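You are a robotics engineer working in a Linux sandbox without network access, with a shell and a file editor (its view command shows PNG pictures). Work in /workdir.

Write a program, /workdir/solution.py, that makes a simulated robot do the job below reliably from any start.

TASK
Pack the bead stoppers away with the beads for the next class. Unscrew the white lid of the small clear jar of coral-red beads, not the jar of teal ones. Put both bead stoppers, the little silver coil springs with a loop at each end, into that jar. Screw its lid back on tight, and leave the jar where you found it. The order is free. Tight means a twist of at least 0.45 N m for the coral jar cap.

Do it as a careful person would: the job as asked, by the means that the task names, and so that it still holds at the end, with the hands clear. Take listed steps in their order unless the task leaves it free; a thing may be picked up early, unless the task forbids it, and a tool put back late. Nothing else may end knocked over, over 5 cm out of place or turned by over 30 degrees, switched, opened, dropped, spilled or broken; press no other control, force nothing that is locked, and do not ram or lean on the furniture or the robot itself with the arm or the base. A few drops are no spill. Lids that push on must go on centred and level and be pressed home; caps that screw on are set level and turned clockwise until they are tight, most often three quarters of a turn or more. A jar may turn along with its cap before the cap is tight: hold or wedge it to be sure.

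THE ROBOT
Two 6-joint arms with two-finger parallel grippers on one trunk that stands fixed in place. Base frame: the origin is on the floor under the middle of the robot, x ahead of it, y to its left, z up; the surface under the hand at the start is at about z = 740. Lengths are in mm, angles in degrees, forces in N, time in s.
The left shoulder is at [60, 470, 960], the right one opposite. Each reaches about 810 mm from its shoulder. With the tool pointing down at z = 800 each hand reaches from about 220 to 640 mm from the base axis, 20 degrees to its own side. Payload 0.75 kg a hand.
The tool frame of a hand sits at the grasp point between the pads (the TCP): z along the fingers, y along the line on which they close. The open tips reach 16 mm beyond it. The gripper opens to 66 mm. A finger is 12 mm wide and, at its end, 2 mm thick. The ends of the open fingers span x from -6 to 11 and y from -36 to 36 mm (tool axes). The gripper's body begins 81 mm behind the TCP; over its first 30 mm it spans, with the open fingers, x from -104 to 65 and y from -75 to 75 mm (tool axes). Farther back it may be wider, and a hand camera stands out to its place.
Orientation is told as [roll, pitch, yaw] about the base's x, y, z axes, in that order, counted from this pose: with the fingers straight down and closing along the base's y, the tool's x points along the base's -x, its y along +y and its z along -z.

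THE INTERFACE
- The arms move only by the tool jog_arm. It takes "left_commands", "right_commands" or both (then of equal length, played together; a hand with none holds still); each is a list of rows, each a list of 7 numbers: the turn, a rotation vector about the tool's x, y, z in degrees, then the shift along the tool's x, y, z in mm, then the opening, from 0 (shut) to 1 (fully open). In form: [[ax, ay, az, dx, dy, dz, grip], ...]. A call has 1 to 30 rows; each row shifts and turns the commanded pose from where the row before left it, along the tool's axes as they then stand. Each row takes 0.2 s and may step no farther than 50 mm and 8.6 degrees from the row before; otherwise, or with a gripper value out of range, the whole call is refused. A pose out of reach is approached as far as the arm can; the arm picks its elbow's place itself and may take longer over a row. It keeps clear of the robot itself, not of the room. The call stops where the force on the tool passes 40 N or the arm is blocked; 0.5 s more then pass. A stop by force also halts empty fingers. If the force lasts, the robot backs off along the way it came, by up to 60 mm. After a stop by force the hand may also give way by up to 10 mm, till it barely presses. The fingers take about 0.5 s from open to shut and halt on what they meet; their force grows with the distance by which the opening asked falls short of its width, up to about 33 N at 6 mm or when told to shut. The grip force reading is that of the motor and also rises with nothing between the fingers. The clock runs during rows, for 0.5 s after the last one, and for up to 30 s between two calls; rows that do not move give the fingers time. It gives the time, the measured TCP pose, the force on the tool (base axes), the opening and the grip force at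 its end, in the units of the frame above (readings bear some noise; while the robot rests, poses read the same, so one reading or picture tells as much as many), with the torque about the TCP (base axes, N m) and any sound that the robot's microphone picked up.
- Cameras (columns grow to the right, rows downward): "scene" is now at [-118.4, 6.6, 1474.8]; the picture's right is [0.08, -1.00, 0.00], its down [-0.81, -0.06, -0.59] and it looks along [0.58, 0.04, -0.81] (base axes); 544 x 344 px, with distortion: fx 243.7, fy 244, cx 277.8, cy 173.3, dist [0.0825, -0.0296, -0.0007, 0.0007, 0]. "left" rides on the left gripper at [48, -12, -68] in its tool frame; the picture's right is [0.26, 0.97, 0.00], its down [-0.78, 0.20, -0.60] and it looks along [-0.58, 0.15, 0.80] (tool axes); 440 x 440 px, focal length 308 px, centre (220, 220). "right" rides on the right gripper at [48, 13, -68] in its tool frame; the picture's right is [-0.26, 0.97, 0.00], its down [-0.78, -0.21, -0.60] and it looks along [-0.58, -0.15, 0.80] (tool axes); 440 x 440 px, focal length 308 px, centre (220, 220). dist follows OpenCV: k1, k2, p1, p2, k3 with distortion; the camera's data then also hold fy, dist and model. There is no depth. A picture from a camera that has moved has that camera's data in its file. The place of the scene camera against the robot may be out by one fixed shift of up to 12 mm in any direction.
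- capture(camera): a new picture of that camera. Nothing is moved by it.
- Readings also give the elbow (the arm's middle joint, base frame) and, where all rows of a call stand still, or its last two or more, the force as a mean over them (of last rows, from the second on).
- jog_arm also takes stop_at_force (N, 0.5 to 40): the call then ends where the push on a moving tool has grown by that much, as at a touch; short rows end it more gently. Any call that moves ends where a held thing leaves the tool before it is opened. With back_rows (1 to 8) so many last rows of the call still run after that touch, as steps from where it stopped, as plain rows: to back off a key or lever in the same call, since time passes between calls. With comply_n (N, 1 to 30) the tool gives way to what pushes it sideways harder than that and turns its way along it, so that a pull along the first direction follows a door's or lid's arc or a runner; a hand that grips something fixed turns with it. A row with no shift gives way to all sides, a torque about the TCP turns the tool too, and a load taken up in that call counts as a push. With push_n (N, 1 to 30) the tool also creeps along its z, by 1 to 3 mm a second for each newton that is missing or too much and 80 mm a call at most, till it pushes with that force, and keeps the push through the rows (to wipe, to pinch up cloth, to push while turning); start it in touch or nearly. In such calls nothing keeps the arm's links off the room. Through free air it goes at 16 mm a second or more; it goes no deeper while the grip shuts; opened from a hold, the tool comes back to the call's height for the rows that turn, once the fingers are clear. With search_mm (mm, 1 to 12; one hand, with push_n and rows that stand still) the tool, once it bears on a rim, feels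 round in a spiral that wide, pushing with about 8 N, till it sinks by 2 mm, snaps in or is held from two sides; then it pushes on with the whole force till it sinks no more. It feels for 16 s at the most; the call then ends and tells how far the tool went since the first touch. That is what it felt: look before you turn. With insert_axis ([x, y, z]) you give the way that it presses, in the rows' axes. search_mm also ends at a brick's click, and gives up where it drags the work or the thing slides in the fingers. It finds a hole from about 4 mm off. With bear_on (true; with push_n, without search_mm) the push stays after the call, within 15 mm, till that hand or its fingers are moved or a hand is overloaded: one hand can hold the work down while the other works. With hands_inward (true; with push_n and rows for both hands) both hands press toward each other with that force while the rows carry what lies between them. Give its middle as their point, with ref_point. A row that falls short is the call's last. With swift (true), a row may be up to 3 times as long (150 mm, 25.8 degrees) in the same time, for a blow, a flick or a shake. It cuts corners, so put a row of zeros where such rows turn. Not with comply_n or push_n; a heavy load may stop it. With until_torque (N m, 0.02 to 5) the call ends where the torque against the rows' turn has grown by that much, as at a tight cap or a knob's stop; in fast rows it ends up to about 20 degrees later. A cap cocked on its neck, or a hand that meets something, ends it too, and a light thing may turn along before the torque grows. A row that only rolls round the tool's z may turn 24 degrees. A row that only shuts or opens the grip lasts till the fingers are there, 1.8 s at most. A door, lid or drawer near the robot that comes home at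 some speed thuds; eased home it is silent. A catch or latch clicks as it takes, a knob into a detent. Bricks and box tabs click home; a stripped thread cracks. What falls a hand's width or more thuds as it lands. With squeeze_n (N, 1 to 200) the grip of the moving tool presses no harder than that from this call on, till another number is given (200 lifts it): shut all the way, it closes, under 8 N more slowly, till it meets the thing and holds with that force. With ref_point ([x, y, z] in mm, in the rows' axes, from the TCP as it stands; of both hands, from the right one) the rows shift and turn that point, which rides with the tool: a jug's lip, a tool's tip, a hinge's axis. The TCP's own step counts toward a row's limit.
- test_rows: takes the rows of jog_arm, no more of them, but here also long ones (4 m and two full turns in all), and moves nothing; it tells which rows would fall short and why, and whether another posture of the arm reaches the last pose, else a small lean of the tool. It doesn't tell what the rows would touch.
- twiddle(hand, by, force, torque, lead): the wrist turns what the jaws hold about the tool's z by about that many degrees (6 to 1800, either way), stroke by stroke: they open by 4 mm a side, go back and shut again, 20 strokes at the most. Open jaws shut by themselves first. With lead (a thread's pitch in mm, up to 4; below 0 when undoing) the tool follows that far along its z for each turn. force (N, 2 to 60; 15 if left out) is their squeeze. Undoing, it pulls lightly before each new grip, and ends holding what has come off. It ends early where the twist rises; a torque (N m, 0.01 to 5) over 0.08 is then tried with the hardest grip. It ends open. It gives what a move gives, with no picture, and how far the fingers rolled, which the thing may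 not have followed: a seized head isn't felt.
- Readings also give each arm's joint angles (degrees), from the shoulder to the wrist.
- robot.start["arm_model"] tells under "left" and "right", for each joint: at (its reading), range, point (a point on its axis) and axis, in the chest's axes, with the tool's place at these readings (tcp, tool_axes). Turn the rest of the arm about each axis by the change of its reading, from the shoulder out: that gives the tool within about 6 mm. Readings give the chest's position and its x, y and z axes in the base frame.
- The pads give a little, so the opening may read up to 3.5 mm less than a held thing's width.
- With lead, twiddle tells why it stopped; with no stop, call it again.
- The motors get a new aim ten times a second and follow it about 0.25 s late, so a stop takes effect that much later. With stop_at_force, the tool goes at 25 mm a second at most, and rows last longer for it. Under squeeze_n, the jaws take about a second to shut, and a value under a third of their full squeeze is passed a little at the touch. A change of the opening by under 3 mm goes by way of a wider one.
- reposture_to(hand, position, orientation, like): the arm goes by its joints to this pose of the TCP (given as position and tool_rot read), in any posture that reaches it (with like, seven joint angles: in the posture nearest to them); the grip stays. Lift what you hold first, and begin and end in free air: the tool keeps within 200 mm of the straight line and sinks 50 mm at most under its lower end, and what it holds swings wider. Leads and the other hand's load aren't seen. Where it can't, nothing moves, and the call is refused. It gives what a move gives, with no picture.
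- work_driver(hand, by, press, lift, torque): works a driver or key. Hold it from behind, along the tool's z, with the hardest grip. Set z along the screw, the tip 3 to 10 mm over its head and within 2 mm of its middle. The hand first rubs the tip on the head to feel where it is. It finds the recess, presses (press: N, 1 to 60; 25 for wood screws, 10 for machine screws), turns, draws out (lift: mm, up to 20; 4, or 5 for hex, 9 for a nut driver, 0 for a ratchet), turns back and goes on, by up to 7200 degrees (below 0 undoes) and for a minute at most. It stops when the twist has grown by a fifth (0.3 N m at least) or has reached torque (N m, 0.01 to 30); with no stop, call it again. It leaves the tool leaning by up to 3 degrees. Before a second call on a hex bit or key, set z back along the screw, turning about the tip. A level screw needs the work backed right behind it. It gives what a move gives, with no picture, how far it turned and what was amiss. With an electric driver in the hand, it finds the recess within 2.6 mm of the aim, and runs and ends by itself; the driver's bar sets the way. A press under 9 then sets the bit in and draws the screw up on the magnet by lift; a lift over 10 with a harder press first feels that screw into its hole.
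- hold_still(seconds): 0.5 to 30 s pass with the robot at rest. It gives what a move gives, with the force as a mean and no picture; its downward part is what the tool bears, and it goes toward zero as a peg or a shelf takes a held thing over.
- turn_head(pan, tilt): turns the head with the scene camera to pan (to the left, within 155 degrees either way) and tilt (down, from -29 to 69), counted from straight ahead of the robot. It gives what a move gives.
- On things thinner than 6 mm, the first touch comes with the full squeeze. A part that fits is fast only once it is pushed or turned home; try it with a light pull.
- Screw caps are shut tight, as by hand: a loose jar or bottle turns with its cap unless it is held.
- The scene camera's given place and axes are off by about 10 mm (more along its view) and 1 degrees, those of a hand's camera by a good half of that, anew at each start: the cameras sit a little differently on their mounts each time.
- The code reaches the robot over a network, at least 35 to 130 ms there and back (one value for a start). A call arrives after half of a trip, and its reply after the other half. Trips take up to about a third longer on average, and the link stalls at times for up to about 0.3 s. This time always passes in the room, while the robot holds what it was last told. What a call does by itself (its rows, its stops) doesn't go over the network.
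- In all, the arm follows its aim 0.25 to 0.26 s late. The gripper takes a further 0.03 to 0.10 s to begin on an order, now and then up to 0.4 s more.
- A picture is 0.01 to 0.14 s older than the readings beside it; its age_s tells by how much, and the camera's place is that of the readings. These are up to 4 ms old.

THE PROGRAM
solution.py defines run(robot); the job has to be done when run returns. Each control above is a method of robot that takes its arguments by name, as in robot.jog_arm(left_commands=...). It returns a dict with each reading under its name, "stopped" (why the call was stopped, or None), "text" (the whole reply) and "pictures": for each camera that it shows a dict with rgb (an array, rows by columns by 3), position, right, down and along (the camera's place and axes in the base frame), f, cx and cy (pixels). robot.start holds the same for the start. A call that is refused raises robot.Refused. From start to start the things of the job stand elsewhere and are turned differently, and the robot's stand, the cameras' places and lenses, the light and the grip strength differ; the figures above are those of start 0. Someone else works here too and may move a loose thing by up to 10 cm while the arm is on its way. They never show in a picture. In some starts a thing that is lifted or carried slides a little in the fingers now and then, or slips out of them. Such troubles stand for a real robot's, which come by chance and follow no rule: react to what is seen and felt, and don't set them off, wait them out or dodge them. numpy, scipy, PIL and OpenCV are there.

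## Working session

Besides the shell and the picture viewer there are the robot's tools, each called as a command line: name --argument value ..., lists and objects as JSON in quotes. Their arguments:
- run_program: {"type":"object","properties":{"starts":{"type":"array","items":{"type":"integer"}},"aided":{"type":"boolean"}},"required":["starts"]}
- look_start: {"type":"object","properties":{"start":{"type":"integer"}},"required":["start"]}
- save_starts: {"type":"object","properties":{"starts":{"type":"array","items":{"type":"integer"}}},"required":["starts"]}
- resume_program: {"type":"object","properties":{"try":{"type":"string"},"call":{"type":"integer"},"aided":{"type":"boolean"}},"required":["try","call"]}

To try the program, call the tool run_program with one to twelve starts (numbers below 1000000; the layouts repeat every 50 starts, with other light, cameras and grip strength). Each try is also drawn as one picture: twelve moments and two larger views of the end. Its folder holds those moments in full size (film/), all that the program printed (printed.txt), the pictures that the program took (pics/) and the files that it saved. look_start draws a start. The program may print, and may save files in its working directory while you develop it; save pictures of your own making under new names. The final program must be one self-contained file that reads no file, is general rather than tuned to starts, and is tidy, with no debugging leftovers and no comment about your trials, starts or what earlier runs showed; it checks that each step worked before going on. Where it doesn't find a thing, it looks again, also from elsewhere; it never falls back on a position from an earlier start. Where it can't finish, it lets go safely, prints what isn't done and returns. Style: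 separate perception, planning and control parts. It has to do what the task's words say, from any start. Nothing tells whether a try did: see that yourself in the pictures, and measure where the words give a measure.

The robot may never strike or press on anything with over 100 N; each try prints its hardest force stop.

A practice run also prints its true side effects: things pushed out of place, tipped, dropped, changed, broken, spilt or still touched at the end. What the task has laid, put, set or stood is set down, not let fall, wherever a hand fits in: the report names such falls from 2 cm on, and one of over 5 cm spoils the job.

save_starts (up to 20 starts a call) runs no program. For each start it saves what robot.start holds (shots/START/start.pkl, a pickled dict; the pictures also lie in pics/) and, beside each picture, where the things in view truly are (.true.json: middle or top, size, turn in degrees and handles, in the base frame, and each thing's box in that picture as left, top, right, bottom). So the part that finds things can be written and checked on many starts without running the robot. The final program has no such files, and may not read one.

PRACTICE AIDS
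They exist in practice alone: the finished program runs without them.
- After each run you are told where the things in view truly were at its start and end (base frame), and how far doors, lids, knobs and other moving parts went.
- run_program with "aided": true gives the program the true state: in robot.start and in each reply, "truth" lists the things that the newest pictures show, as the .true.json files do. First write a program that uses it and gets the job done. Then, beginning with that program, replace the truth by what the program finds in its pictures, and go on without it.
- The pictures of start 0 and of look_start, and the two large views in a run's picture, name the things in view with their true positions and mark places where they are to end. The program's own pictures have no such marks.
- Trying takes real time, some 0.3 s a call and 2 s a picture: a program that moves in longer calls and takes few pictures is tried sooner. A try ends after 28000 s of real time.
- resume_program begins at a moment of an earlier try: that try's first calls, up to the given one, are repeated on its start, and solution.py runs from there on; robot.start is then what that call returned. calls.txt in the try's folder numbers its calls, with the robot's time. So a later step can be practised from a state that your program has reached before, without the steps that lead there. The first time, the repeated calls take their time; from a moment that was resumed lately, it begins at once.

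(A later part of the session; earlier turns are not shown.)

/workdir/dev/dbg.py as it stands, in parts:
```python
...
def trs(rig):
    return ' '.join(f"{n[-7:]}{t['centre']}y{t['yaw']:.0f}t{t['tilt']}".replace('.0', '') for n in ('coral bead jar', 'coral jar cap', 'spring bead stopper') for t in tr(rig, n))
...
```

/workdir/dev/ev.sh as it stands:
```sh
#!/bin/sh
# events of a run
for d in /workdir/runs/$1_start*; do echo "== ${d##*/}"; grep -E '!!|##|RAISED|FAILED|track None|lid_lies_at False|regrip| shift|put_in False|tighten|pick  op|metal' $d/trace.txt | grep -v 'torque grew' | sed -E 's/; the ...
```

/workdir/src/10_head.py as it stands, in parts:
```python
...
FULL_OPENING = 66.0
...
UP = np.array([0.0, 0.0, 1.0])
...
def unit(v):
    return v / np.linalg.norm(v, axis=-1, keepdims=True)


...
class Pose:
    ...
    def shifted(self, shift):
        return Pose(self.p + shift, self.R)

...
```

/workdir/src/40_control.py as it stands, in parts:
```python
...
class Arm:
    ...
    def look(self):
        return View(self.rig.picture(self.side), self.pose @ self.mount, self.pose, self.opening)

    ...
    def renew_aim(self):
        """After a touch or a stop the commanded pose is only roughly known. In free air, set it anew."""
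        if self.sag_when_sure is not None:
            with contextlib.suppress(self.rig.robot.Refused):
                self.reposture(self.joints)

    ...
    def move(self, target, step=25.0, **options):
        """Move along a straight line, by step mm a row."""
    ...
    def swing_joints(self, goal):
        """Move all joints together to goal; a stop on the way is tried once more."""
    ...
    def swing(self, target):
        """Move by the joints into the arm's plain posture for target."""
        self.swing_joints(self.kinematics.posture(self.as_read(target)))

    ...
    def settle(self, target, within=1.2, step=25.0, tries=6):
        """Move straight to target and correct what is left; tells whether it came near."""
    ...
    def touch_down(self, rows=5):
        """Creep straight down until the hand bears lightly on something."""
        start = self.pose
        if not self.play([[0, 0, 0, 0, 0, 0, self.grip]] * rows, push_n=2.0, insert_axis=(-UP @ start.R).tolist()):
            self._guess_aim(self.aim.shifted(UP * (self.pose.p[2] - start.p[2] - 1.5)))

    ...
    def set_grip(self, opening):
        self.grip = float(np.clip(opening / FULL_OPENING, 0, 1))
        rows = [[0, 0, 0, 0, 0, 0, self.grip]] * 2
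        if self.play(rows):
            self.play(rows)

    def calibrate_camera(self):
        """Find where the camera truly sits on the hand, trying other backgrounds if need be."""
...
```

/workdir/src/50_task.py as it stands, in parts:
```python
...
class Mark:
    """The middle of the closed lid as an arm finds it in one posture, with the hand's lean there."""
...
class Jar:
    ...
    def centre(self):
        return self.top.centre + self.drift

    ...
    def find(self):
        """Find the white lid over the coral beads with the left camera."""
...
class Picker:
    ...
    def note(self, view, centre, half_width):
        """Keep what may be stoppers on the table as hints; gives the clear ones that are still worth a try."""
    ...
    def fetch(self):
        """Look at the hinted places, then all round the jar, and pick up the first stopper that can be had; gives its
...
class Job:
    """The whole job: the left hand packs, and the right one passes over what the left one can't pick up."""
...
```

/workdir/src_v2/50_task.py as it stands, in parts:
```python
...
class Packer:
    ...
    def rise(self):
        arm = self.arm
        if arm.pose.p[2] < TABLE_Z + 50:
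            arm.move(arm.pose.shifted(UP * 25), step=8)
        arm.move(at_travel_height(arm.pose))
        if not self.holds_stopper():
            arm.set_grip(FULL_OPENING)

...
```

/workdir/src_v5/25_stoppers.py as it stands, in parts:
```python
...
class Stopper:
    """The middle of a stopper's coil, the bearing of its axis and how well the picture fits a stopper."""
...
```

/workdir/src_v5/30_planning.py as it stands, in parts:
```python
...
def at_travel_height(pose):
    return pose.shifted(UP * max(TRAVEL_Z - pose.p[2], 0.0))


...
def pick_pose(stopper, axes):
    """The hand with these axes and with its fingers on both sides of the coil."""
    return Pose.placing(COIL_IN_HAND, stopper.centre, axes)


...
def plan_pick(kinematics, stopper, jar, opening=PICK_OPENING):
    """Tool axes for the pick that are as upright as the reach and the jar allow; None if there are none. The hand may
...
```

run_program --starts '[38,62,64,66,33,68,69,70,71,72,73,74]' --aided true

```text
start 38: the program ran to its end; ended at 328 s after 208 calls; force stops 0; side effects: none; picture: runs/025_start38/film.png
truly, at the start (base frame, mm): coral bead jar middle [450.0, -200.0, 836.0], turned -90.0 degrees; spring bead stopper middle [431.0, 85.0, 745.0], turned 102.0 degrees; spring bead stopper middle [484.0, 43.0, 745.0], turned -132.0 degrees; coral jar cap middle [450.0, -200.0, 869.0], turned -90.0 degrees; acrylic block middle [450.0, -200.0, 770.0], turned -90.0 degrees; oval resin pendant middle [630.0, -220.0, 742.0], turned -90.0 degrees; round resin pendant middle [630.0, -160.0, 742.0], turned -90.0 degrees; silver band ring middle [600.0, 0.0, 742.0], turned -90.0 degrees
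truly, at the end (base frame, mm): coral bead jar middle [450.0, -200.0, 836.0], turned -85.0 degrees; spring bead stopper middle [459.0, -203.0, 836.0], turned 79.0 degrees; spring bead stopper middle [441.0, -203.0, 839.0], turned -127.0 degrees; coral jar cap middle [450.0, -200.0, 869.0], turned -20.0 degrees; acrylic block middle [450.0, -200.0, 770.0], turned -90.0 degrees; silver signet ring middle [600.0, -40.0, 744.0], turned -90.0 degrees; oval resin pendant middle [630.0, -220.0, 742.0], turned -90.0 degrees; round resin pendant middle [630.0, -160.0, 742.0], turned -90.0 degrees; silver band ring middle [600.0, 0.0, 742.0], turned -90.0 degrees; tool drawer middle [504.0, 42.0, 637.0], slid to 0.0 (shut 0.0, open 340.0); silver bangle middle [670.0, -20.0, 743.0], turned -90.0 degrees; repair dish middle [640.0, 110.0, 752.0], turned -90.0 degrees; hand mirror middle [685.0, -365.0, 746.0], turned 0.0 degrees; cleaner start key middle [764.0, 44.0, 783.0], slid to -0.0 (shut 0.0, open 2.0); lamp timer key middle [860.0, -210.0, 826.0], slid to -0.0 (shut 0.0, open 2.0); packing drawer middle [504.0, -487.0, 637.0], slid to 0.0 (shut 0.0, open 340.0)
truly, parts that move: packing drawer slides from 0 (shut) to 340 (open) mm: 0 at the start, 0 to 0 on the way, 0 at the end; tool drawer slides from 0 (shut) to 340 (open) mm: 0 at the start, 0 to 0 on the way, 0 at the end; cleaner start key slides from 0 (shut) to 2 (open) mm: -0 at the start, -0 to -0 on the way, -0 at the end; lamp timer key slides from 0 (shut) to 2 (open) mm: -0 at the start, -0 to -0 on the way, -0 at the end; lamp tray slides from 0 (shut) to 100 (open) mm: 0 at the start, 0 to 0 on the way, 0 at the end; bead scale tare button slides from 0 (shut) to 2 (open) mm: -0 at the start, -0 to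 -0 on the way, -0 at the end; reader OK key slides from 0 (shut) to 2 (open) mm: -0 at the start, -0 to -0 on the way, -0 at the end
Both stoppers are in the jar and its lid is tight.

start 62: the program ran to its end; ended at 297 s after 183 calls; force stops 0; side effects: none; picture: runs/025_start62/film.png
truly, at the start (base frame, mm): coral bead jar middle [400.0, -150.0, 836.0], turned -90.0 degrees; spring bead stopper middle [308.0, 176.0, 745.0], turned 69.0 degrees; spring bead stopper middle [414.0, 117.0, 745.0], turned 151.0 degrees; coral jar cap middle [400.0, -150.0, 869.0], turned -90.0 degrees; acrylic block middle [400.0, -150.0, 770.0], turned -90.0 degrees; silver band ring middle [550.0, 50.0, 742.0], turned -90.0 degrees; oval resin pendant middle [580.0, -170.0, 742.0], turned -90.0 degrees
truly, at the end (base frame, mm): coral bead jar middle [396.0, -152.0, 836.0], turned -86.0 degrees; spring bead stopper middle [402.0, -144.0, 839.0], turned 151.0 degrees; spring bead stopper middle [398.0, -158.0, 839.0], turned 134.0 degrees; coral jar cap middle [396.0, -152.0, 869.0], turned -24.0 degrees; acrylic block middle [400.0, -150.0, 770.0], turned -90.0 degrees; silver signet ring middle [550.0, 10.0, 744.0], turned -90.0 degrees; oval resin pendant middle [580.0, -170.0, 742.0], turned -90.0 degrees; round resin pendant middle [580.0, -110.0, 742.0], turned -90.0 degrees; tool drawer middle [454.0, 92.0, 637.0], slid to 0.0 (shut 0.0, open 340.0); silver bangle middle [620.0, 30.0, 743.0], turned -90.0 degrees; repair dish middle [590.0, 160.0, 752.0], turned -90.0 degrees; hand mirror middle [635.0, -315.0, 746.0], turned 0.0 degrees; packing drawer middle [454.0, -437.0, 637.0], slid to 0.0 (shut 0.0, open 340.0); bead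 dish middle [565.0, 310.0, 757.0], turned -90.0 degrees
truly, parts that move: 10 dollar key slides from 0 (shut) to 2 (open) mm: -0 at the start, -0 to -0 on the way, -0 at the end; tool drawer slides from 0 (shut) to 340 (open) mm: 0 at the start, 0 to 0 on the way, 0 at the end; cleaner start key slides from 0 (shut) to 2 (open) mm: -0 at the start, -0 to -0 on the way, -0 at the end; bead scale tare button slides from 0 (shut) to 2 (open) mm: -0 at the start, -0 to -0 on the way, -0 at the end; packing drawer slides from 0 (shut) to 340 (open) mm: 0 at the start, 0 to 0 on the way, 0 at the end; lamp timer key slides from 0 (shut) to 2 (open) mm: -0 at the start, -0 to -0 on the way, -0 at the end; lamp tray slides from 0 (shut) to 100 (open) mm: 0 at the start, 0 to 0 on the way, 0 at the end; turntable key slides from 0 (shut) to 2 (open) mm: -0 at the start, -0 to -0 on the way, -0 at the end
Both stoppers are in the jar and its lid is tight.

start 64: the program ran to its end; ended at 360 s after 225 calls; force stops 0; side effects: none; picture: runs/025_start64/film.png
truly, at the start (base frame, mm): coral bead jar middle [450.0, -200.0, 836.0], turned -90.0 degrees; spring bead stopper middle [407.0, -23.0, 745.0], turned -98.0 degrees; spring bead stopper middle [529.0, 54.0, 745.0], turned 67.0 degrees; coral jar cap middle [450.0, -200.0, 869.0], turned -90.0 degrees; acrylic block middle [450.0, -200.0, 770.0], turned -90.0 degrees; oval resin pendant middle [630.0, -220.0, 742.0], turned -90.0 degrees; round resin pendant middle [630.0, -160.0, 742.0], turned -90.0 degrees
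truly, at the end (base frame, mm): coral bead jar middle [452.0, -199.0, 836.0], turned -86.0 degrees; spring bead stopper middle [439.0, -207.0, 836.0], turned -80.0 degrees; spring bead stopper middle [455.0, -205.0, 838.0], turned 131.0 degrees; coral jar cap middle [452.0, -199.0, 869.0], turned -20.0 degrees; acrylic block middle [450.0, -200.0, 770.0], turned -90.0 degrees; silver signet ring middle [600.0, -40.0, 744.0], turned -90.0 degrees; oval resin pendant middle [630.0, -220.0, 742.0], turned -90.0 degrees; round resin pendant middle [630.0, -160.0, 742.0], turned -90.0 degrees; silver band ring middle [600.0, 0.0, 742.0], turned -90.0 degrees; tool drawer middle [504.0, 42.0, 637.0], slid to 0.0 (shut 0.0, open 340.0); silver bangle middle [670.0, -20.0, 743.0], turned -90.0 degrees; repair dish middle [640.0, 110.0, 752.0], turned -90.0 degrees; hand mirror middle [685.0, -365.0, 746.0], turned 0.0 degrees; cleaner start key middle [764.0, 44.0, 783.0], slid to -0.0 (shut 0.0, open 2.0); lamp timer key middle [860.0, -210.0, 826.0], slid to -0.0 (shut 0.0, open 2.0); packing drawer middle [504.0, -487.0, 637.0], slid to 0.0 (shut 0.0, open 340.0)
truly, parts that move: packing drawer slides from 0 (shut) to 340 (open) mm: 0 at the start, 0 to 0 on the way, 0 at the end; tool drawer slides from 0 (shut) to 340 (open) mm: 0 at the start, 0 to 0 on the way, 0 at the end; cleaner start key slides from 0 (shut) to 2 (open) mm: -0 at the start, -0 to -0 on the way, -0 at the end; lamp timer key slides from 0 (shut) to 2 (open) mm: -0 at the start, -0 to -0 on the way, -0 at the end; lamp tray slides from 0 (shut) to 100 (open) mm: 0 at the start, 0 to 0 on the way, 0 at the end; bead scale tare button slides from 0 (shut) to 2 (open) mm: -0 at the start, -0 to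 -0 on the way, -0 at the end; turntable key slides from 0 (shut) to 2 (open) mm: -0 at the start, -0 to -0 on the way, -0 at the end; reader OK key slides from 0 (shut) to 2 (open) mm: -0 at the start, -0 to -0 on the way, -0 at the end
Both stoppers are in the jar and its lid is tight.

start 66: the program ran to its end; ended at 385 s after 238 calls; force stops 0; side effects: none; picture: runs/025_start66/film.png
truly, at the start (base frame, mm): coral bead jar middle [450.0, -200.0, 836.0], turned -90.0 degrees; spring bead stopper middle [453.0, 12.0, 745.0], turned -72.0 degrees; spring bead stopper middle [504.0, 85.0, 745.0], turned -5.0 degrees; coral jar cap middle [450.0, -200.0, 869.0], turned -90.0 degrees; acrylic block middle [450.0, -200.0, 770.0], turned -90.0 degrees; silver band ring middle [600.0, 0.0, 742.0], turned -90.0 degrees; silver signet ring middle [600.0, -40.0, 744.0], turned -90.0 degrees
truly, at the end (base frame, mm): coral bead jar middle [453.0, -199.0, 836.0], turned -88.0 degrees; spring bead stopper middle [449.0, -198.0, 828.0], turned 163.0 degrees; spring bead stopper middle [457.0, -194.0, 837.0], turned 148.0 degrees; coral jar cap middle [453.0, -199.0, 869.0], turned -22.0 degrees; acrylic block middle [450.0, -200.0, 770.0], turned -90.0 degrees; silver signet ring middle [600.0, -40.0, 744.0], turned -90.0 degrees; oval resin pendant middle [630.0, -220.0, 742.0], turned -90.0 degrees; silver band ring middle [600.0, 0.0, 742.0], turned -90.0 degrees; round resin pendant middle [630.0, -160.0, 742.0], turned -90.0 degrees; tool drawer middle [504.0, 42.0, 637.0], slid to 0.0 (shut 0.0, open 340.0); silver bangle middle [670.0, -20.0, 743.0], turned -90.0 degrees; repair dish middle [640.0, 110.0, 752.0], turned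 -90.0 degrees; hand mirror middle [685.0, -365.0, 746.0], turned 0.0 degrees; cleaner start key middle [764.0, 44.0, 783.0], slid to -0.0 (shut 0.0, open 2.0); lamp timer key middle [860.0, -210.0, 826.0], slid to -0.0 (shut 0.0, open 2.0); packing drawer middle [504.0, -487.0, 637.0], slid to 0.0 (shut 0.0, open 340.0)
truly, parts that move: tool drawer slides from 0 (shut) to 340 (open) mm: 0 at the start, 0 to 0 on the way, 0 at the end; packing drawer slides from 0 (shut) to 340 (open) mm: 0 at the start, 0 to 0 on the way, 0 at the end; lamp timer key slides from 0 (shut) to 2 (open) mm: -0 at the start, -0 to -0 on the way, -0 at the end; lamp tray slides from 0 (shut) to 100 (open) mm: 0 at the start, 0 to 0 on the way, 0 at the end; cleaner start key slides from 0 (shut) to 2 (open) mm: -0 at the start, -0 to -0 on the way, -0 at the end; turntable key slides from 0 (shut) to 2 (open) mm: -0 at the start, -0 to -0 on the way, -0 at the end; bead scale tare button slides from 0 (shut) to 2 (open) mm: -0 at the start, -0 to -0 on the way, -0 at the end
Both stoppers are in the jar and its lid is tight.

start 33: the program ran to its end; ended at 376 s after 223 calls; force stops 0; side effects: none; picture: runs/025_start33/film.png
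truly, at the start (base frame, mm): coral bead jar middle [450.0, -200.0, 836.0], turned -90.0 degrees; spring bead stopper middle [356.0, 129.0, 745.0], turned -10.0 degrees; spring bead stopper middle [524.0, 48.0, 745.0], turned 39.0 degrees; coral jar cap middle [450.0, -200.0, 869.0], turned -90.0 degrees; acrylic block middle [450.0, -200.0, 770.0], turned -90.0 degrees; oval resin pendant middle [630.0, -220.0, 742.0], turned -90.0 degrees
truly, at the end (base frame, mm): coral bead jar middle [451.0, -201.0, 836.0], turned -88.0 degrees; spring bead stopper middle [452.0, -208.0, 839.0], turned -58.0 degrees; spring bead stopper middle [450.0, -198.0, 843.0], turned -49.0 degrees; coral jar cap middle [451.0, -201.0, 869.0], turned -12.0 degrees; acrylic block middle [450.0, -200.0, 770.0], turned -90.0 degrees; oval resin pendant middle [630.0, -220.0, 742.0], turned -90.0 degrees; round resin pendant middle [630.0, -160.0, 742.0], turned -90.0 degrees; silver signet ring middle [600.0, -40.0, 744.0], turned -90.0 degrees; silver band ring middle [600.0, 0.0, 742.0], turned -90.0 degrees; tool drawer middle [504.0, 42.0, 637.0], slid to 0.0 (shut 0.0, open 340.0); silver bangle middle [670.0, -20.0, 743.0], turned -90.0 degrees; repair dish middle [640.0, 110.0, 752.0], turned -90.0 degrees; hand mirror middle [685.0, -365.0, 746.0], turned 0.0 degrees; lamp timer key middle [860.0, -210.0, 826.0], slid to -0.0 (shut 0.0, open 2.0); cleaner start key middle [764.0, 44.0, 783.0], slid to -0.0 (shut 0.0, open 2.0); packing drawer middle [504.0, -487.0, 637.0], slid to 0.0 (shut 0.0, open 340.0)
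truly, parts that move: tool drawer slides from 0 (shut) to 340 (open) mm: 0 at the start, 0 to 0 on the way, 0 at the end; cleaner start key slides from 0 (shut) to 2 (open) mm: -0 at the start, -0 to -0 on the way, -0 at the end; packing drawer slides from 0 (shut) to 340 (open) mm: 0 at the start, 0 to 0 on the way, 0 at the end; lamp timer key slides from 0 (shut) to 2 (open) mm: -0 at the start, -0 to -0 on the way, -0 at the end; lamp tray slides from 0 (shut) to 100 (open) mm: 0 at the start, 0 to 0 on the way, 0 at the end; bead scale tare button slides from 0 (shut) to 2 (open) mm: -0 at the start, -0 to -0 on the way, -0 at the end; turntable key slides from 0 (shut) to 2 (open) mm: -0 at the start, -0 to -0 on the way, -0 at the end; turntable plate turns from 0 (shut) to 360 (open) degrees: -0 at the start, -0 to -0 on the way, -0 at the end
Both stoppers are in the jar and its lid is tight.

start 68: the program ran to its end; ended at 283 s after 179 calls; force stops 0; side effects: none; picture: runs/025_start68/film.png
truly, at the start (base frame, mm): coral bead jar middle [450.0, -100.0, 836.0], turned -90.0 degrees; spring bead stopper middle [432.0, 74.0, 745.0], turned -162.0 degrees; spring bead stopper middle [499.0, 181.0, 745.0], turned -104.0 degrees; coral jar cap middle [450.0, -100.0, 869.0], turned -90.0 degrees; acrylic block middle [450.0, -100.0, 770.0], turned -90.0 degrees; silver band ring middle [600.0, 100.0, 742.0], turned -90.0 degrees; silver signet ring middle [600.0, 60.0, 744.0], turned -90.0 degrees; repair dish middle [640.0, 210.0, 752.0], turned -90.0 degrees
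truly, at the end (base frame, mm): coral bead jar middle [451.0, -100.0, 836.0], turned -83.0 degrees; spring bead stopper middle [458.0, -97.0, 838.0], turned 124.0 degrees; spring bead stopper middle [450.0, -104.0, 834.0], turned -58.0 degrees; coral jar cap middle [451.0, -100.0, 869.0], turned -26.0 degrees; acrylic block middle [450.0, -100.0, 770.0], turned -90.0 degrees; oval resin pendant middle [630.0, -120.0, 742.0], turned -90.0 degrees; round resin pendant middle [630.0, -60.0, 742.0], turned -90.0 degrees; tool drawer middle [504.0, 142.0, 637.0], slid to 0.0 (shut 0.0, open 340.0); silver bangle middle [670.0, 80.0, 743.0], turned -90.0 degrees; repair dish middle [640.0, 210.0, 752.0], turned -90.0 degrees; hand mirror middle [685.0, -265.0, 746.0], turned 0.0 degrees; packing drawer middle [504.0, -387.0, 637.0], slid to 0.0 (shut 0.0, open 340.0)
truly, parts that move: packing drawer slides from 0 (shut) to 340 (open) mm: 0 at the start, 0 to 0 on the way, 0 at the end; tool drawer slides from 0 (shut) to 340 (open) mm: 0 at the start, 0 to 0 on the way, 0 at the end; cleaner start key slides from 0 (shut) to 2 (open) mm: -0 at the start, -0 to -0 on the way, -0 at the end; bead scale tare button slides from 0 (shut) to 2 (open) mm: -0 at the start, -0 to -0 on the way, -0 at the end; 10 dollar key slides from 0 (shut) to 2 (open) mm: -0 at the start, -0 to -0 on the way, -0 at the end; lamp timer key slides from 0 (shut) to 2 (open) mm: -0 at the start, -0 to -0 on the way, -0 at the end; lamp tray slides from 0 (shut) to 100 (open) mm: 0 at the start, 0 to 0 on the way, 0 at the end; turntable plate turns from 0 (shut) to 360 (open) degrees: -0 at the start, -0 to -0 on the way, -0 at the end
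Both stoppers are in the jar and its lid is tight.

start 69: the program ran to its end; ended at 304 s after 187 calls; force stops 0; side effects: none; picture: runs/025_start69/film.png
truly, at the start (base frame, mm): coral bead jar middle [350.0, -150.0, 836.0], turned -90.0 degrees; spring bead stopper middle [248.0, 125.0, 745.0], turned 0.0 degrees; spring bead stopper middle [438.0, 37.0, 745.0], turned -74.0 degrees; coral jar cap middle [350.0, -150.0, 869.0], turned -90.0 degrees; acrylic block middle [350.0, -150.0, 770.0], turned -90.0 degrees; oval resin pendant middle [530.0, -170.0, 742.0], turned -90.0 degrees; round resin pendant middle [530.0, -110.0, 742.0], turned -90.0 degrees; silver band ring middle [500.0, 50.0, 742.0], turned -90.0 degrees; silver signet ring middle [500.0, 10.0, 744.0], turned -90.0 degrees; hand mirror middle [585.0, -315.0, 746.0], turned 0.0 degrees; repair dish middle [540.0, 160.0, 752.0], turned -90.0 degrees; silver bangle middle [570.0, 30.0, 743.0], turned -90.0 degrees
truly, at the end (base frame, mm): coral bead jar middle [352.0, -148.0, 836.0], turned -92.0 degrees; spring bead stopper middle [360.0, -144.0, 837.0], turned 117.0 degrees; spring bead stopper middle [350.0, -152.0, 836.0], turned -73.0 degrees; coral jar cap middle [352.0, -148.0, 869.0], turned -26.0 degrees; acrylic block middle [350.0, -150.0, 770.0], turned -90.0 degrees; round resin pendant middle [530.0, -110.0, 742.0], turned -90.0 degrees; oval resin pendant middle [530.0, -170.0, 742.0], turned -90.0 degrees; silver bangle middle [570.0, 30.0, 743.0], turned -90.0 degrees; repair dish middle [540.0, 160.0, 752.0], turned -90.0 degrees; hand mirror middle [585.0, -315.0, 746.0], turned 0.0 degrees; bead dish middle [515.0, 310.0, 757.0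], turned -90.0 degrees
truly, parts that move: bead scale tare button slides from 0 (shut) to 2 (open) mm: -0 at the start, -0 to -0 on the way, -0 at the end; turntable key slides from 0 (shut) to 2 (open) mm: -0 at the start, -0 to -0 on the way, -0 at the end; 10 dollar key slides from 0 (shut) to 2 (open) mm: -0 at the start, -0 to -0 on the way, -0 at the end; 25 dollar key slides from 0 (shut) to 2 (open) mm: -0 at the start, -0 to -0 on the way, -0 at the end; lamp timer key slides from 0 (shut) to 2 (open) mm: -0 at the start, -0 to -0 on the way, -0 at the end; lamp tray slides from 0 (shut) to 100 (open) mm: 0 at the start, 0 to 0 on the way, 0 at the end; cleaner start key slides from 0 (shut) to 2 (open) mm: -0 at the start, -0 to -0 on the way, -0 at the end; 50 dollar key slides from 0 (shut) to 2 (open) mm: -0 at the start, -0 to -0 on the way, -0 at the end
Both stoppers are in the jar and its lid is tight.

start 70: the program ran to its end; ended at 303 s after 186 calls; force stops 0; side effects: none; picture: runs/025_start70/film.png
truly, at the start (base frame, mm): coral bead jar middle [400.0, -200.0, 836.0], turned -90.0 degrees; spring bead stopper middle [272.0, 18.0, 745.0], turned 107.0 degrees; spring bead stopper middle [430.0, -4.0, 745.0], turned -28.0 degrees; coral jar cap middle [400.0, -200.0, 869.0], turned -90.0 degrees; acrylic block middle [400.0, -200.0, 770.0], turned -90.0 degrees; silver band ring middle [550.0, 0.0, 742.0], turned -90.0 degrees; silver signet ring middle [550.0, -40.0, 744.0], turned -90.0 degrees; repair dish middle [590.0, 110.0, 752.0], turned -90.0 degrees
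truly, at the end (base frame, mm): coral bead jar middle [402.0, -198.0, 836.0], turned -90.0 degrees; spring bead stopper middle [405.0, -202.0, 839.0], turned 134.0 degrees; spring bead stopper middle [391.0, -207.0, 835.0], turned -71.0 degrees; coral jar cap middle [402.0, -198.0, 869.0], turned -20.0 degrees; acrylic block middle [400.0, -200.0, 770.0], turned -90.0 degrees; oval resin pendant middle [580.0, -220.0, 742.0], turned -90.0 degrees; round resin pendant middle [580.0, -160.0, 742.0], turned -90.0 degrees; tool drawer middle [454.0, 42.0, 637.0], slid to 0.0 (shut 0.0, open 340.0); silver bangle middle [620.0, -20.0, 743.0], turned -90.0 degrees; repair dish middle [590.0, 110.0, 752.0], turned -90.0 degrees; hand mirror middle [635.0, -365.0, 746.0], turned 0.0 degrees; bead dish middle [565.0, 260.0, 757.0], turned -90.0 degrees; packing drawer middle [454.0, -487.0, 637.0], slid to 0.0 (shut 0.0, open 340.0)
truly, parts that move: tool drawer slides from 0 (shut) to 340 (open) mm: 0 at the start, 0 to 0 on the way, 0 at the end; cleaner start key slides from 0 (shut) to 2 (open) mm: -0 at the start, -0 to -0 on the way, -0 at the end; packing drawer slides from 0 (shut) to 340 (open) mm: 0 at the start, 0 to 0 on the way, 0 at the end; lamp timer key slides from 0 (shut) to 2 (open) mm: -0 at the start, -0 to -0 on the way, -0 at the end; lamp tray slides from 0 (shut) to 100 (open) mm: 0 at the start, 0 to 0 on the way, 0 at the end; turntable plate turns from 0 (shut) to 360 (open) degrees: -0 at the start, -0 to -0 on the way, -0 at the end; turntable key slides from 0 (shut) to 2 (open) mm: -0 at the start, -0 to -0 on the way, -0 at the end; cleaner lid turns from 0 (shut) to 100 (open) degrees: -0 at the start, -0 to -0 on the way, -0 at the end
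Both stoppers are in the jar and its lid is tight.

start 71: the program ran to its end; ended at 283 s after 174 calls; force stops 0; side effects: none; picture: runs/025_start71/film.png
truly, at the start (base frame, mm): coral bead jar middle [400.0, -100.0, 836.0], turned -90.0 degrees; spring bead stopper middle [385.0, 136.0, 745.0], turned -152.0 degrees; spring bead stopper middle [427.0, 201.0, 745.0], turned -99.0 degrees; coral jar cap middle [400.0, -100.0, 869.0], turned -90.0 degrees; acrylic block middle [400.0, -100.0, 770.0], turned -90.0 degrees; silver band ring middle [550.0, 100.0, 742.0], turned -90.0 degrees; silver signet ring middle [550.0, 60.0, 744.0], turned -90.0 degrees
truly, at the end (base frame, mm): coral bead jar middle [401.0, -100.0, 836.0], turned -85.0 degrees; spring bead stopper middle [403.0, -103.0, 835.0], turned 126.0 degrees; spring bead stopper middle [393.0, -107.0, 834.0], turned -57.0 degrees; coral jar cap middle [401.0, -100.0, 869.0], turned -23.0 degrees; acrylic block middle [400.0, -100.0, 770.0], turned -90.0 degrees; oval resin pendant middle [580.0, -120.0, 742.0], turned -90.0 degrees; round resin pendant middle [580.0, -60.0, 742.0], turned -90.0 degrees; tool drawer middle [454.0, 142.0, 637.0], slid to 0.0 (shut 0.0, open 340.0); silver bangle middle [620.0, 80.0, 743.0], turned -90.0 degrees; repair dish middle [590.0, 210.0, 752.0], turned -90.0 degrees; hand mirror middle [635.0, -265.0, 746.0], turned 0.0 degrees; packing drawer middle [454.0, -387.0, 637.0], slid to 0.0 (shut 0.0, open 340.0); bead dish middle [565.0, 360.0, 757.0], turned -90.0 degrees
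truly, parts that move: bead scale tare button slides from 0 (shut) to 2 (open) mm: -0 at the start, -0 to -0 on the way, -0 at the end; 10 dollar key slides from 0 (shut) to 2 (open) mm: -0 at the start, -0 to -0 on the way, -0 at the end; tool drawer slides from 0 (shut) to 340 (open) mm: 0 at the start, 0 to 0 on the way, 0 at the end; cleaner start key slides from 0 (shut) to 2 (open) mm: -0 at the start, -0 to -0 on the way, -0 at the end; packing drawer slides from 0 (shut) to 340 (open) mm: 0 at the start, 0 to 0 on the way, 0 at the end; lamp timer key slides from 0 (shut) to 2 (open) mm: -0 at the start, -0 to -0 on the way, -0 at the end; lamp tray slides from 0 (shut) to 100 (open) mm: 0 at the start, 0 to 0 on the way, 0 at the end; 25 dollar key slides from 0 (shut) to 2 (open) mm: -0 at the start, -0 to -0 on the way, -0 at the end
Both stoppers are in the jar and its lid is tight.

start 72: the program ran to its end; ended at 275 s after 172 calls; force stops 0; side effects: none; picture: runs/025_start72/film.png
truly, at the start (base frame, mm): coral bead jar middle [400.0, -150.0, 836.0], turned -90.0 degrees; spring bead stopper middle [307.0, 143.0, 745.0], turned -41.0 degrees; spring bead stopper middle [426.0, 81.0, 745.0], turned 135.0 degrees; coral jar cap middle [400.0, -150.0, 869.0], turned -90.0 degrees; acrylic block middle [400.0, -150.0, 770.0], turned -90.0 degrees; silver band ring middle [550.0, 50.0, 742.0], turned -90.0 degrees; silver signet ring middle [550.0, 10.0, 744.0], turned -90.0 degrees; repair dish middle [590.0, 160.0, 752.0], turned -90.0 degrees
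truly, at the end (base frame, mm): coral bead jar middle [399.0, -153.0, 836.0], turned -89.0 degrees; spring bead stopper middle [390.0, -159.0, 838.0], turned -68.0 degrees; spring bead stopper middle [400.0, -156.0, 836.0], turned 105.0 degrees; coral jar cap middle [399.0, -153.0, 869.0], turned -23.0 degrees; acrylic block middle [400.0, -150.0, 770.0], turned -90.0 degrees; oval resin pendant middle [580.0, -170.0, 742.0], turned -90.0 degrees; round resin pendant middle [580.0, -110.0, 742.0], turned -90.0 degrees; tool drawer middle [454.0, 92.0, 637.0], slid to 0.0 (shut 0.0, open 340.0); silver bangle middle [620.0, 30.0, 743.0], turned -90.0 degrees; repair dish middle [590.0, 160.0, 752.0], turned -90.0 degrees; hand mirror middle [635.0, -315.0, 746.0], turned 0.0 degrees; packing drawer middle [454.0, -437.0, 637.0], slid to 0.0 (shut 0.0, open 340.0); bead dish middle [565.0, 310.0, 757.0], turned -90.0 degrees
truly, parts that move: tool drawer slides from 0 (shut) to 340 (open) mm: 0 at the start, 0 to 0 on the way, 0 at the end; cleaner start key slides from 0 (shut) to 2 (open) mm: -0 at the start, -0 to -0 on the way, -0 at the end; bead scale tare button slides from 0 (shut) to 2 (open) mm: -0 at the start, -0 to -0 on the way, -0 at the end; packing drawer slides from 0 (shut) to 340 (open) mm: 0 at the start, 0 to 0 on the way, 0 at the end; lamp timer key slides from 0 (shut) to 2 (open) mm: -0 at the start, -0 to -0 on the way, -0 at the end; lamp tray slides from 0 (shut) to 100 (open) mm: 0 at the start, 0 to 0 on the way, 0 at the end; turntable key slides from 0 (shut) to 2 (open) mm: -0 at the start, -0 to -0 on the way, -0 at the end; reader OK key slides from 0 (shut) to 2 (open) mm: -0 at the start, -0 to -0 on the way, -0 at the end
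Both stoppers are in the jar and its lid is tight.

start 73: the program ran to its end; ended at 262 s after 161 calls; force stops 1, the hardest at 40 N; side effects: none; picture: runs/025_start73/film.png
truly, at the start (base frame, mm): coral bead jar middle [400.0, -150.0, 836.0], turned -90.0 degrees; spring bead stopper middle [361.0, 126.0, 745.0], turned 63.0 degrees; spring bead stopper middle [418.0, 74.0, 745.0], turned -116.0 degrees; coral jar cap middle [400.0, -150.0, 869.0], turned -90.0 degrees; acrylic block middle [400.0, -150.0, 770.0], turned -90.0 degrees; oval resin pendant middle [580.0, -170.0, 742.0], turned -90.0 degrees; round resin pendant middle [580.0, -110.0, 742.0], turned -90.0 degrees; silver band ring middle [550.0, 50.0, 742.0], turned -90.0 degrees; silver signet ring middle [550.0, 10.0, 744.0], turned -90.0 degrees; repair dish middle [590.0, 160.0, 752.0], turned -90.0 degrees
truly, at the end (base frame, mm): coral bead jar middle [401.0, -149.0, 836.0], turned -88.0 degrees; spring bead stopper middle [404.0, -152.0, 835.0], turned 125.0 degrees; spring bead stopper middle [394.0, -156.0, 834.0], turned -54.0 degrees; coral jar cap middle [401.0, -149.0, 869.0], turned -25.0 degrees; acrylic block middle [400.0, -150.0, 770.0], turned -90.0 degrees; oval resin pendant middle [580.0, -170.0, 742.0], turned -90.0 degrees; round resin pendant middle [580.0, -110.0, 742.0], turned -90.0 degrees; tool drawer middle [454.0, 92.0, 637.0], slid to 0.0 (shut 0.0, open 340.0); silver bangle middle [620.0, 30.0, 743.0], turned -90.0 degrees; repair dish middle [590.0, 160.0, 752.0], turned -90.0 degrees; hand mirror middle [635.0, -315.0, 746.0], turned 0.0 degrees; bead dish middle [565.0, 310.0, 757.0], turned -90.0 degrees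; packing drawer middle [454.0, -437.0, 637.0], slid to 0.0 (shut 0.0, open 340.0)
truly, parts that move: packing drawer slides from 0 (shut) to 340 (open) mm: 0 at the start, 0 to 0 on the way, 0 at the end; turntable key slides from 0 (shut) to 2 (open) mm: -0 at the start, -0 to -0 on the way, -0 at the end; tool drawer slides from 0 (shut) to 340 (open) mm: 0 at the start, 0 to 0 on the way, 0 at the end; bead scale tare button slides from 0 (shut) to 2 (open) mm: -0 at the start, -0 to -0 on the way, -0 at the end; lamp timer key slides from 0 (shut) to 2 (open) mm: -0 at the start, -0 to -0 on the way, -0 at the end; lamp tray slides from 0 (shut) to 100 (open) mm: 0 at the start, 0 to 0 on the way, 0 at the end; cleaner start key slides from 0 (shut) to 2 (open) mm: -0 at the start, -0 to -0 on the way, -0 at the end
Both stoppers are in the jar and its lid is tight.

start 74: the program ran to its end; ended at 278 s after 166 calls; force stops 0; side effects: none; picture: runs/025_start74/film.png
truly, at the start (base frame, mm): coral bead jar middle [350.0, -200.0, 836.0], turned -90.0 degrees; spring bead stopper middle [350.0, 87.0, 745.0], turned 55.0 degrees; spring bead stopper middle [387.0, 14.0, 745.0], turned -6.0 degrees; coral jar cap middle [350.0, -200.0, 869.0], turned -90.0 degrees; acrylic block middle [350.0, -200.0, 770.0], turned -90.0 degrees; oval resin pendant middle [530.0, -220.0, 742.0], turned -90.0 degrees; round resin pendant middle [530.0, -160.0, 742.0], turned -90.0 degrees; silver band ring middle [500.0, 0.0, 742.0], turned -90.0 degrees; silver signet ring middle [500.0, -40.0, 744.0], turned -90.0 degrees; repair dish middle [540.0, 110.0, 752.0], turned -90.0 degrees; silver bangle middle [570.0, -20.0, 743.0], turned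 -90.0 degrees; bead dish middle [515.0, 260.0, 757.0], turned -90.0 degrees; hand mirror middle [585.0, -365.0, 746.0], turned 0.0 degrees
truly, at the end (base frame, mm): coral bead jar middle [348.0, -200.0, 836.0], turned -92.0 degrees; spring bead stopper middle [350.0, -203.0, 835.0], turned 107.0 degrees; spring bead stopper middle [338.0, -207.0, 834.0], turned -72.0 degrees; coral jar cap middle [348.0, -200.0, 869.0], turned -18.0 degrees; acrylic block middle [350.0, -200.0, 770.0], turned -90.0 degrees; round resin pendant middle [530.0, -160.0, 742.0], turned -90.0 degrees; oval resin pendant middle [530.0, -220.0, 742.0], turned -90.0 degrees; silver bangle middle [570.0, -20.0, 743.0], turned -90.0 degrees; repair dish middle [540.0, 110.0, 752.0], turned -90.0 degrees; hand mirror middle [585.0, -365.0, 746.0], turned 0.0 degrees; bead dish middle [515.0, 260.0, 757.0], turned -90.0 degrees
truly, parts that move: bead scale tare button slides from 0 (shut) to 2 (open) mm: -0 at the start, -0 to -0 on the way, -0 at the end; turntable key slides from 0 (shut) to 2 (open) mm: -0 at the start, -0 to -0 on the way, -0 at the end; cleaner start key slides from 0 (shut) to 2 (open) mm: -0 at the start, -0 to -0 on the way, -0 at the end; lamp timer key slides from 0 (shut) to 2 (open) mm: -0 at the start, -0 to -0 on the way, -0 at the end; lamp tray slides from 0 (shut) to 100 (open) mm: 0 at the start, 0 to 0 on the way, 0 at the end; turntable plate turns from 0 (shut) to 360 (open) degrees: -0 at the start, -0 to -0 on the way, -0 at the end; cleaner lid turns from 0 (shut) to 100 (open) degrees: -0 at the start, -0 to -0 on the way, -0 at the end
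Both stoppers are in the jar and its lid is tight.
```

```bash
cd /workdir; dev/ev.sh 025 200
```

```text
== 025_start33
50 shift  v6  
   ## left opening 52.7 -> 52.0 at 119.7 pos [428.9, -183.2, 845.2]
288 lid_lies_at False v39  
   ## right opening 57.4 -> 56.6 at 306.9 pos [429.6, -190.8, 879.9]
331 tighten 0.61 v41  
368 shift  v45  
metal 217 358 428
== 025_start38
47 shift  v6  
   ## left opening 53.2 -> 52.1 at 117.3 pos [431.0, -181.3, 836.2]
292 tighten 0.60 v40  
321 shift  v44  
metal 103 255 356
== 025_start62
   ## left opening 53.1 -> 51.9 at 82.9 pos [375.3, -152.4, 834.2]
   track None None v19
114 pick  v19  ead jar[400, -150, 836]y-85t0 jar cap[516, -365, 908]y-156t0 stopper[373, 65, 745]y143t0
283 tighten 0.60 v41  
metal 31 200 274
== 025_start64
52 shift  v6  
   ## left opening 52.8 -> 52.1 at 118.3 pos [411.5, -187.9, 840.1]
314 tighten 0.61 v42  
353 shift  v46  
metal 216 317 409
== 025_start66
46 shift  v6  
   ## left opening 14.1 -> 7.7 at 237.6 pos [498.4, 85.0, 783.6]
336 tighten 0.61 v40  
377 shift  v44  
metal 106 300 423
== 025_start68
   ## left opening 53.2 -> 52.0 at 86.3 pos [467.3, -73.6, 840.6]
269 tighten 0.61 v37  
metal 19 223 387
== 025_start69
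   track None None v29
179 pick  v29  ead jar[349, -149, 836]y-90t0 jar cap[478, -359, 907]y-162t1 stopper[239, 52, 745]y19t0
291 tighten 0.65 v43  
metal 5 205 264
== 025_start70
   track None None v26
174 pick  v26  ead jar[400, -199, 836]y-90t0 jar cap[492, -430, 906]y-157t0 stopper[483, 66, 745]y-49t0
288 tighten 0.62 v40  
   !! right 289.7 right hand out of reach, approached as far as the arm can F[-4.1, -3.5, -1.4] T[0.17, -0.34, -0.02] q[38.5 22.9 93.9 -1.3 64.2 94.4]
metal 146 423 600
== 025_start71
   ## left opening 52.8 -> 51.8 at 89.8 pos [395.2, -93.4, 833.9]
270 tighten 0.61 v37  
metal 54 228 403
== 025_start72
   ## left opening 52.6 -> 52.0 at 80.0 pos [390.2, -145.0, 837.5]
262 tighten 0.64 v37  
metal 22 145 391
== 025_start73
   ## left opening 52.6 -> 51.9 at 74.9 pos [397.4, -135.0, 839.9]
   !! left 166.7 stopped in row 1 (left hand): the force on the tool passed its limit at 40 N (the readings F[2.2, -4.1, 1.7] T[0.22, 0.22, 0.03] q[ 48.2  48.9  73.    1.3  55.6 -72.4]
   ## left opening 14.2 -> 8.1 at 176.9 pos [342.1, -87.0, 931.0]
248 tighten 0.61 v37  
metal 64 257 447
== 025_start74
   l settle<1.5 n4 miss[ 1.6 -3.1  2. ] q[55.2 55. ] FAILED
264 tighten 0.60 v37  
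metal 53 208 368
```

```bash
cd /workdir && cat > dev/t_relay.py <<'E'


SPOTS = [(-82, -65), (10, -120), (85, -45), (-40, -170), (5, 96), (165, 219), (-90, 10), (75, 40)]
def _setup(job):
    left, right, jar = job.left, job.right, job.jar; rig = jar.rig
    for arm in (left, right):
        arm.renew_aim(); arm.calibrate_camera()
    job.packer.note(left.look(), np.array([400.0, 100.0]), 220)
    lid = jar.find(); jar.top = Mark(left, lid.centre)
    rng = np.random.default_rng(int(lid.centre[0] * 1000))
    off = np.array(CHOSEN[rng.integers(len(CHOSEN))])
    spot = Stopper(lid.centre * [1, 1, 0] + [*off, 744.7], rng.uniform(0, 180), 1)
    use = job.packer if off[1] > 30 else job.helper
    if use is job.helper:
        job.helper.hints = sorted(job.packer.hints, key=lambda p: p[1]); left.swing_joints(left.rest_joints)
    arm = use.arm
    if use.fetch() is None: note('## set-up failed'); return
    for _ in range(30):
        axes = plan_pick(arm.kinematics, spot, lid.centre)
        if axes is not None: break
        spot.heading = rng.uniform(0, 180); spot.centre += 4 * unit((arm.kinematics.shoulder - spot.centre) * [1, 1, 0]) * (_ > 10)
    pose = pick_pose(spot, axes)
    arm.swing(at_travel_height(pose)); arm.settle(pose.shifted(UP * 28), 4)
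    arm.move(pose.shifted(UP * 16), step=4, pressing=True); arm.touch_down(rows=9)
    arm.set_grip(arm.opening + 16); arm.rise(); arm.set_grip(FULL_OPENING); arm.look()
    note('## set up', off, spot.centre, trs(rig))
    for arm in (arm, right if arm is left else left): arm.swing_joints(arm.rest_joints)
    for p in (job.packer, job.helper): p.hints, p.examined, p.given_up = [], [], []
    jar.top = None; left.lean = np.eye(3)
CHOSEN = SPOTS[:4] + SPOTS[6:7]
_do = Job.do
def _do2(self): _setup(self); _do(self)
Job.do = _do2
E
./build.sh src/50_task.py dev/dbg.py dev/trace.py dev/t_relay.py
```

```text
1832 solution.py
```

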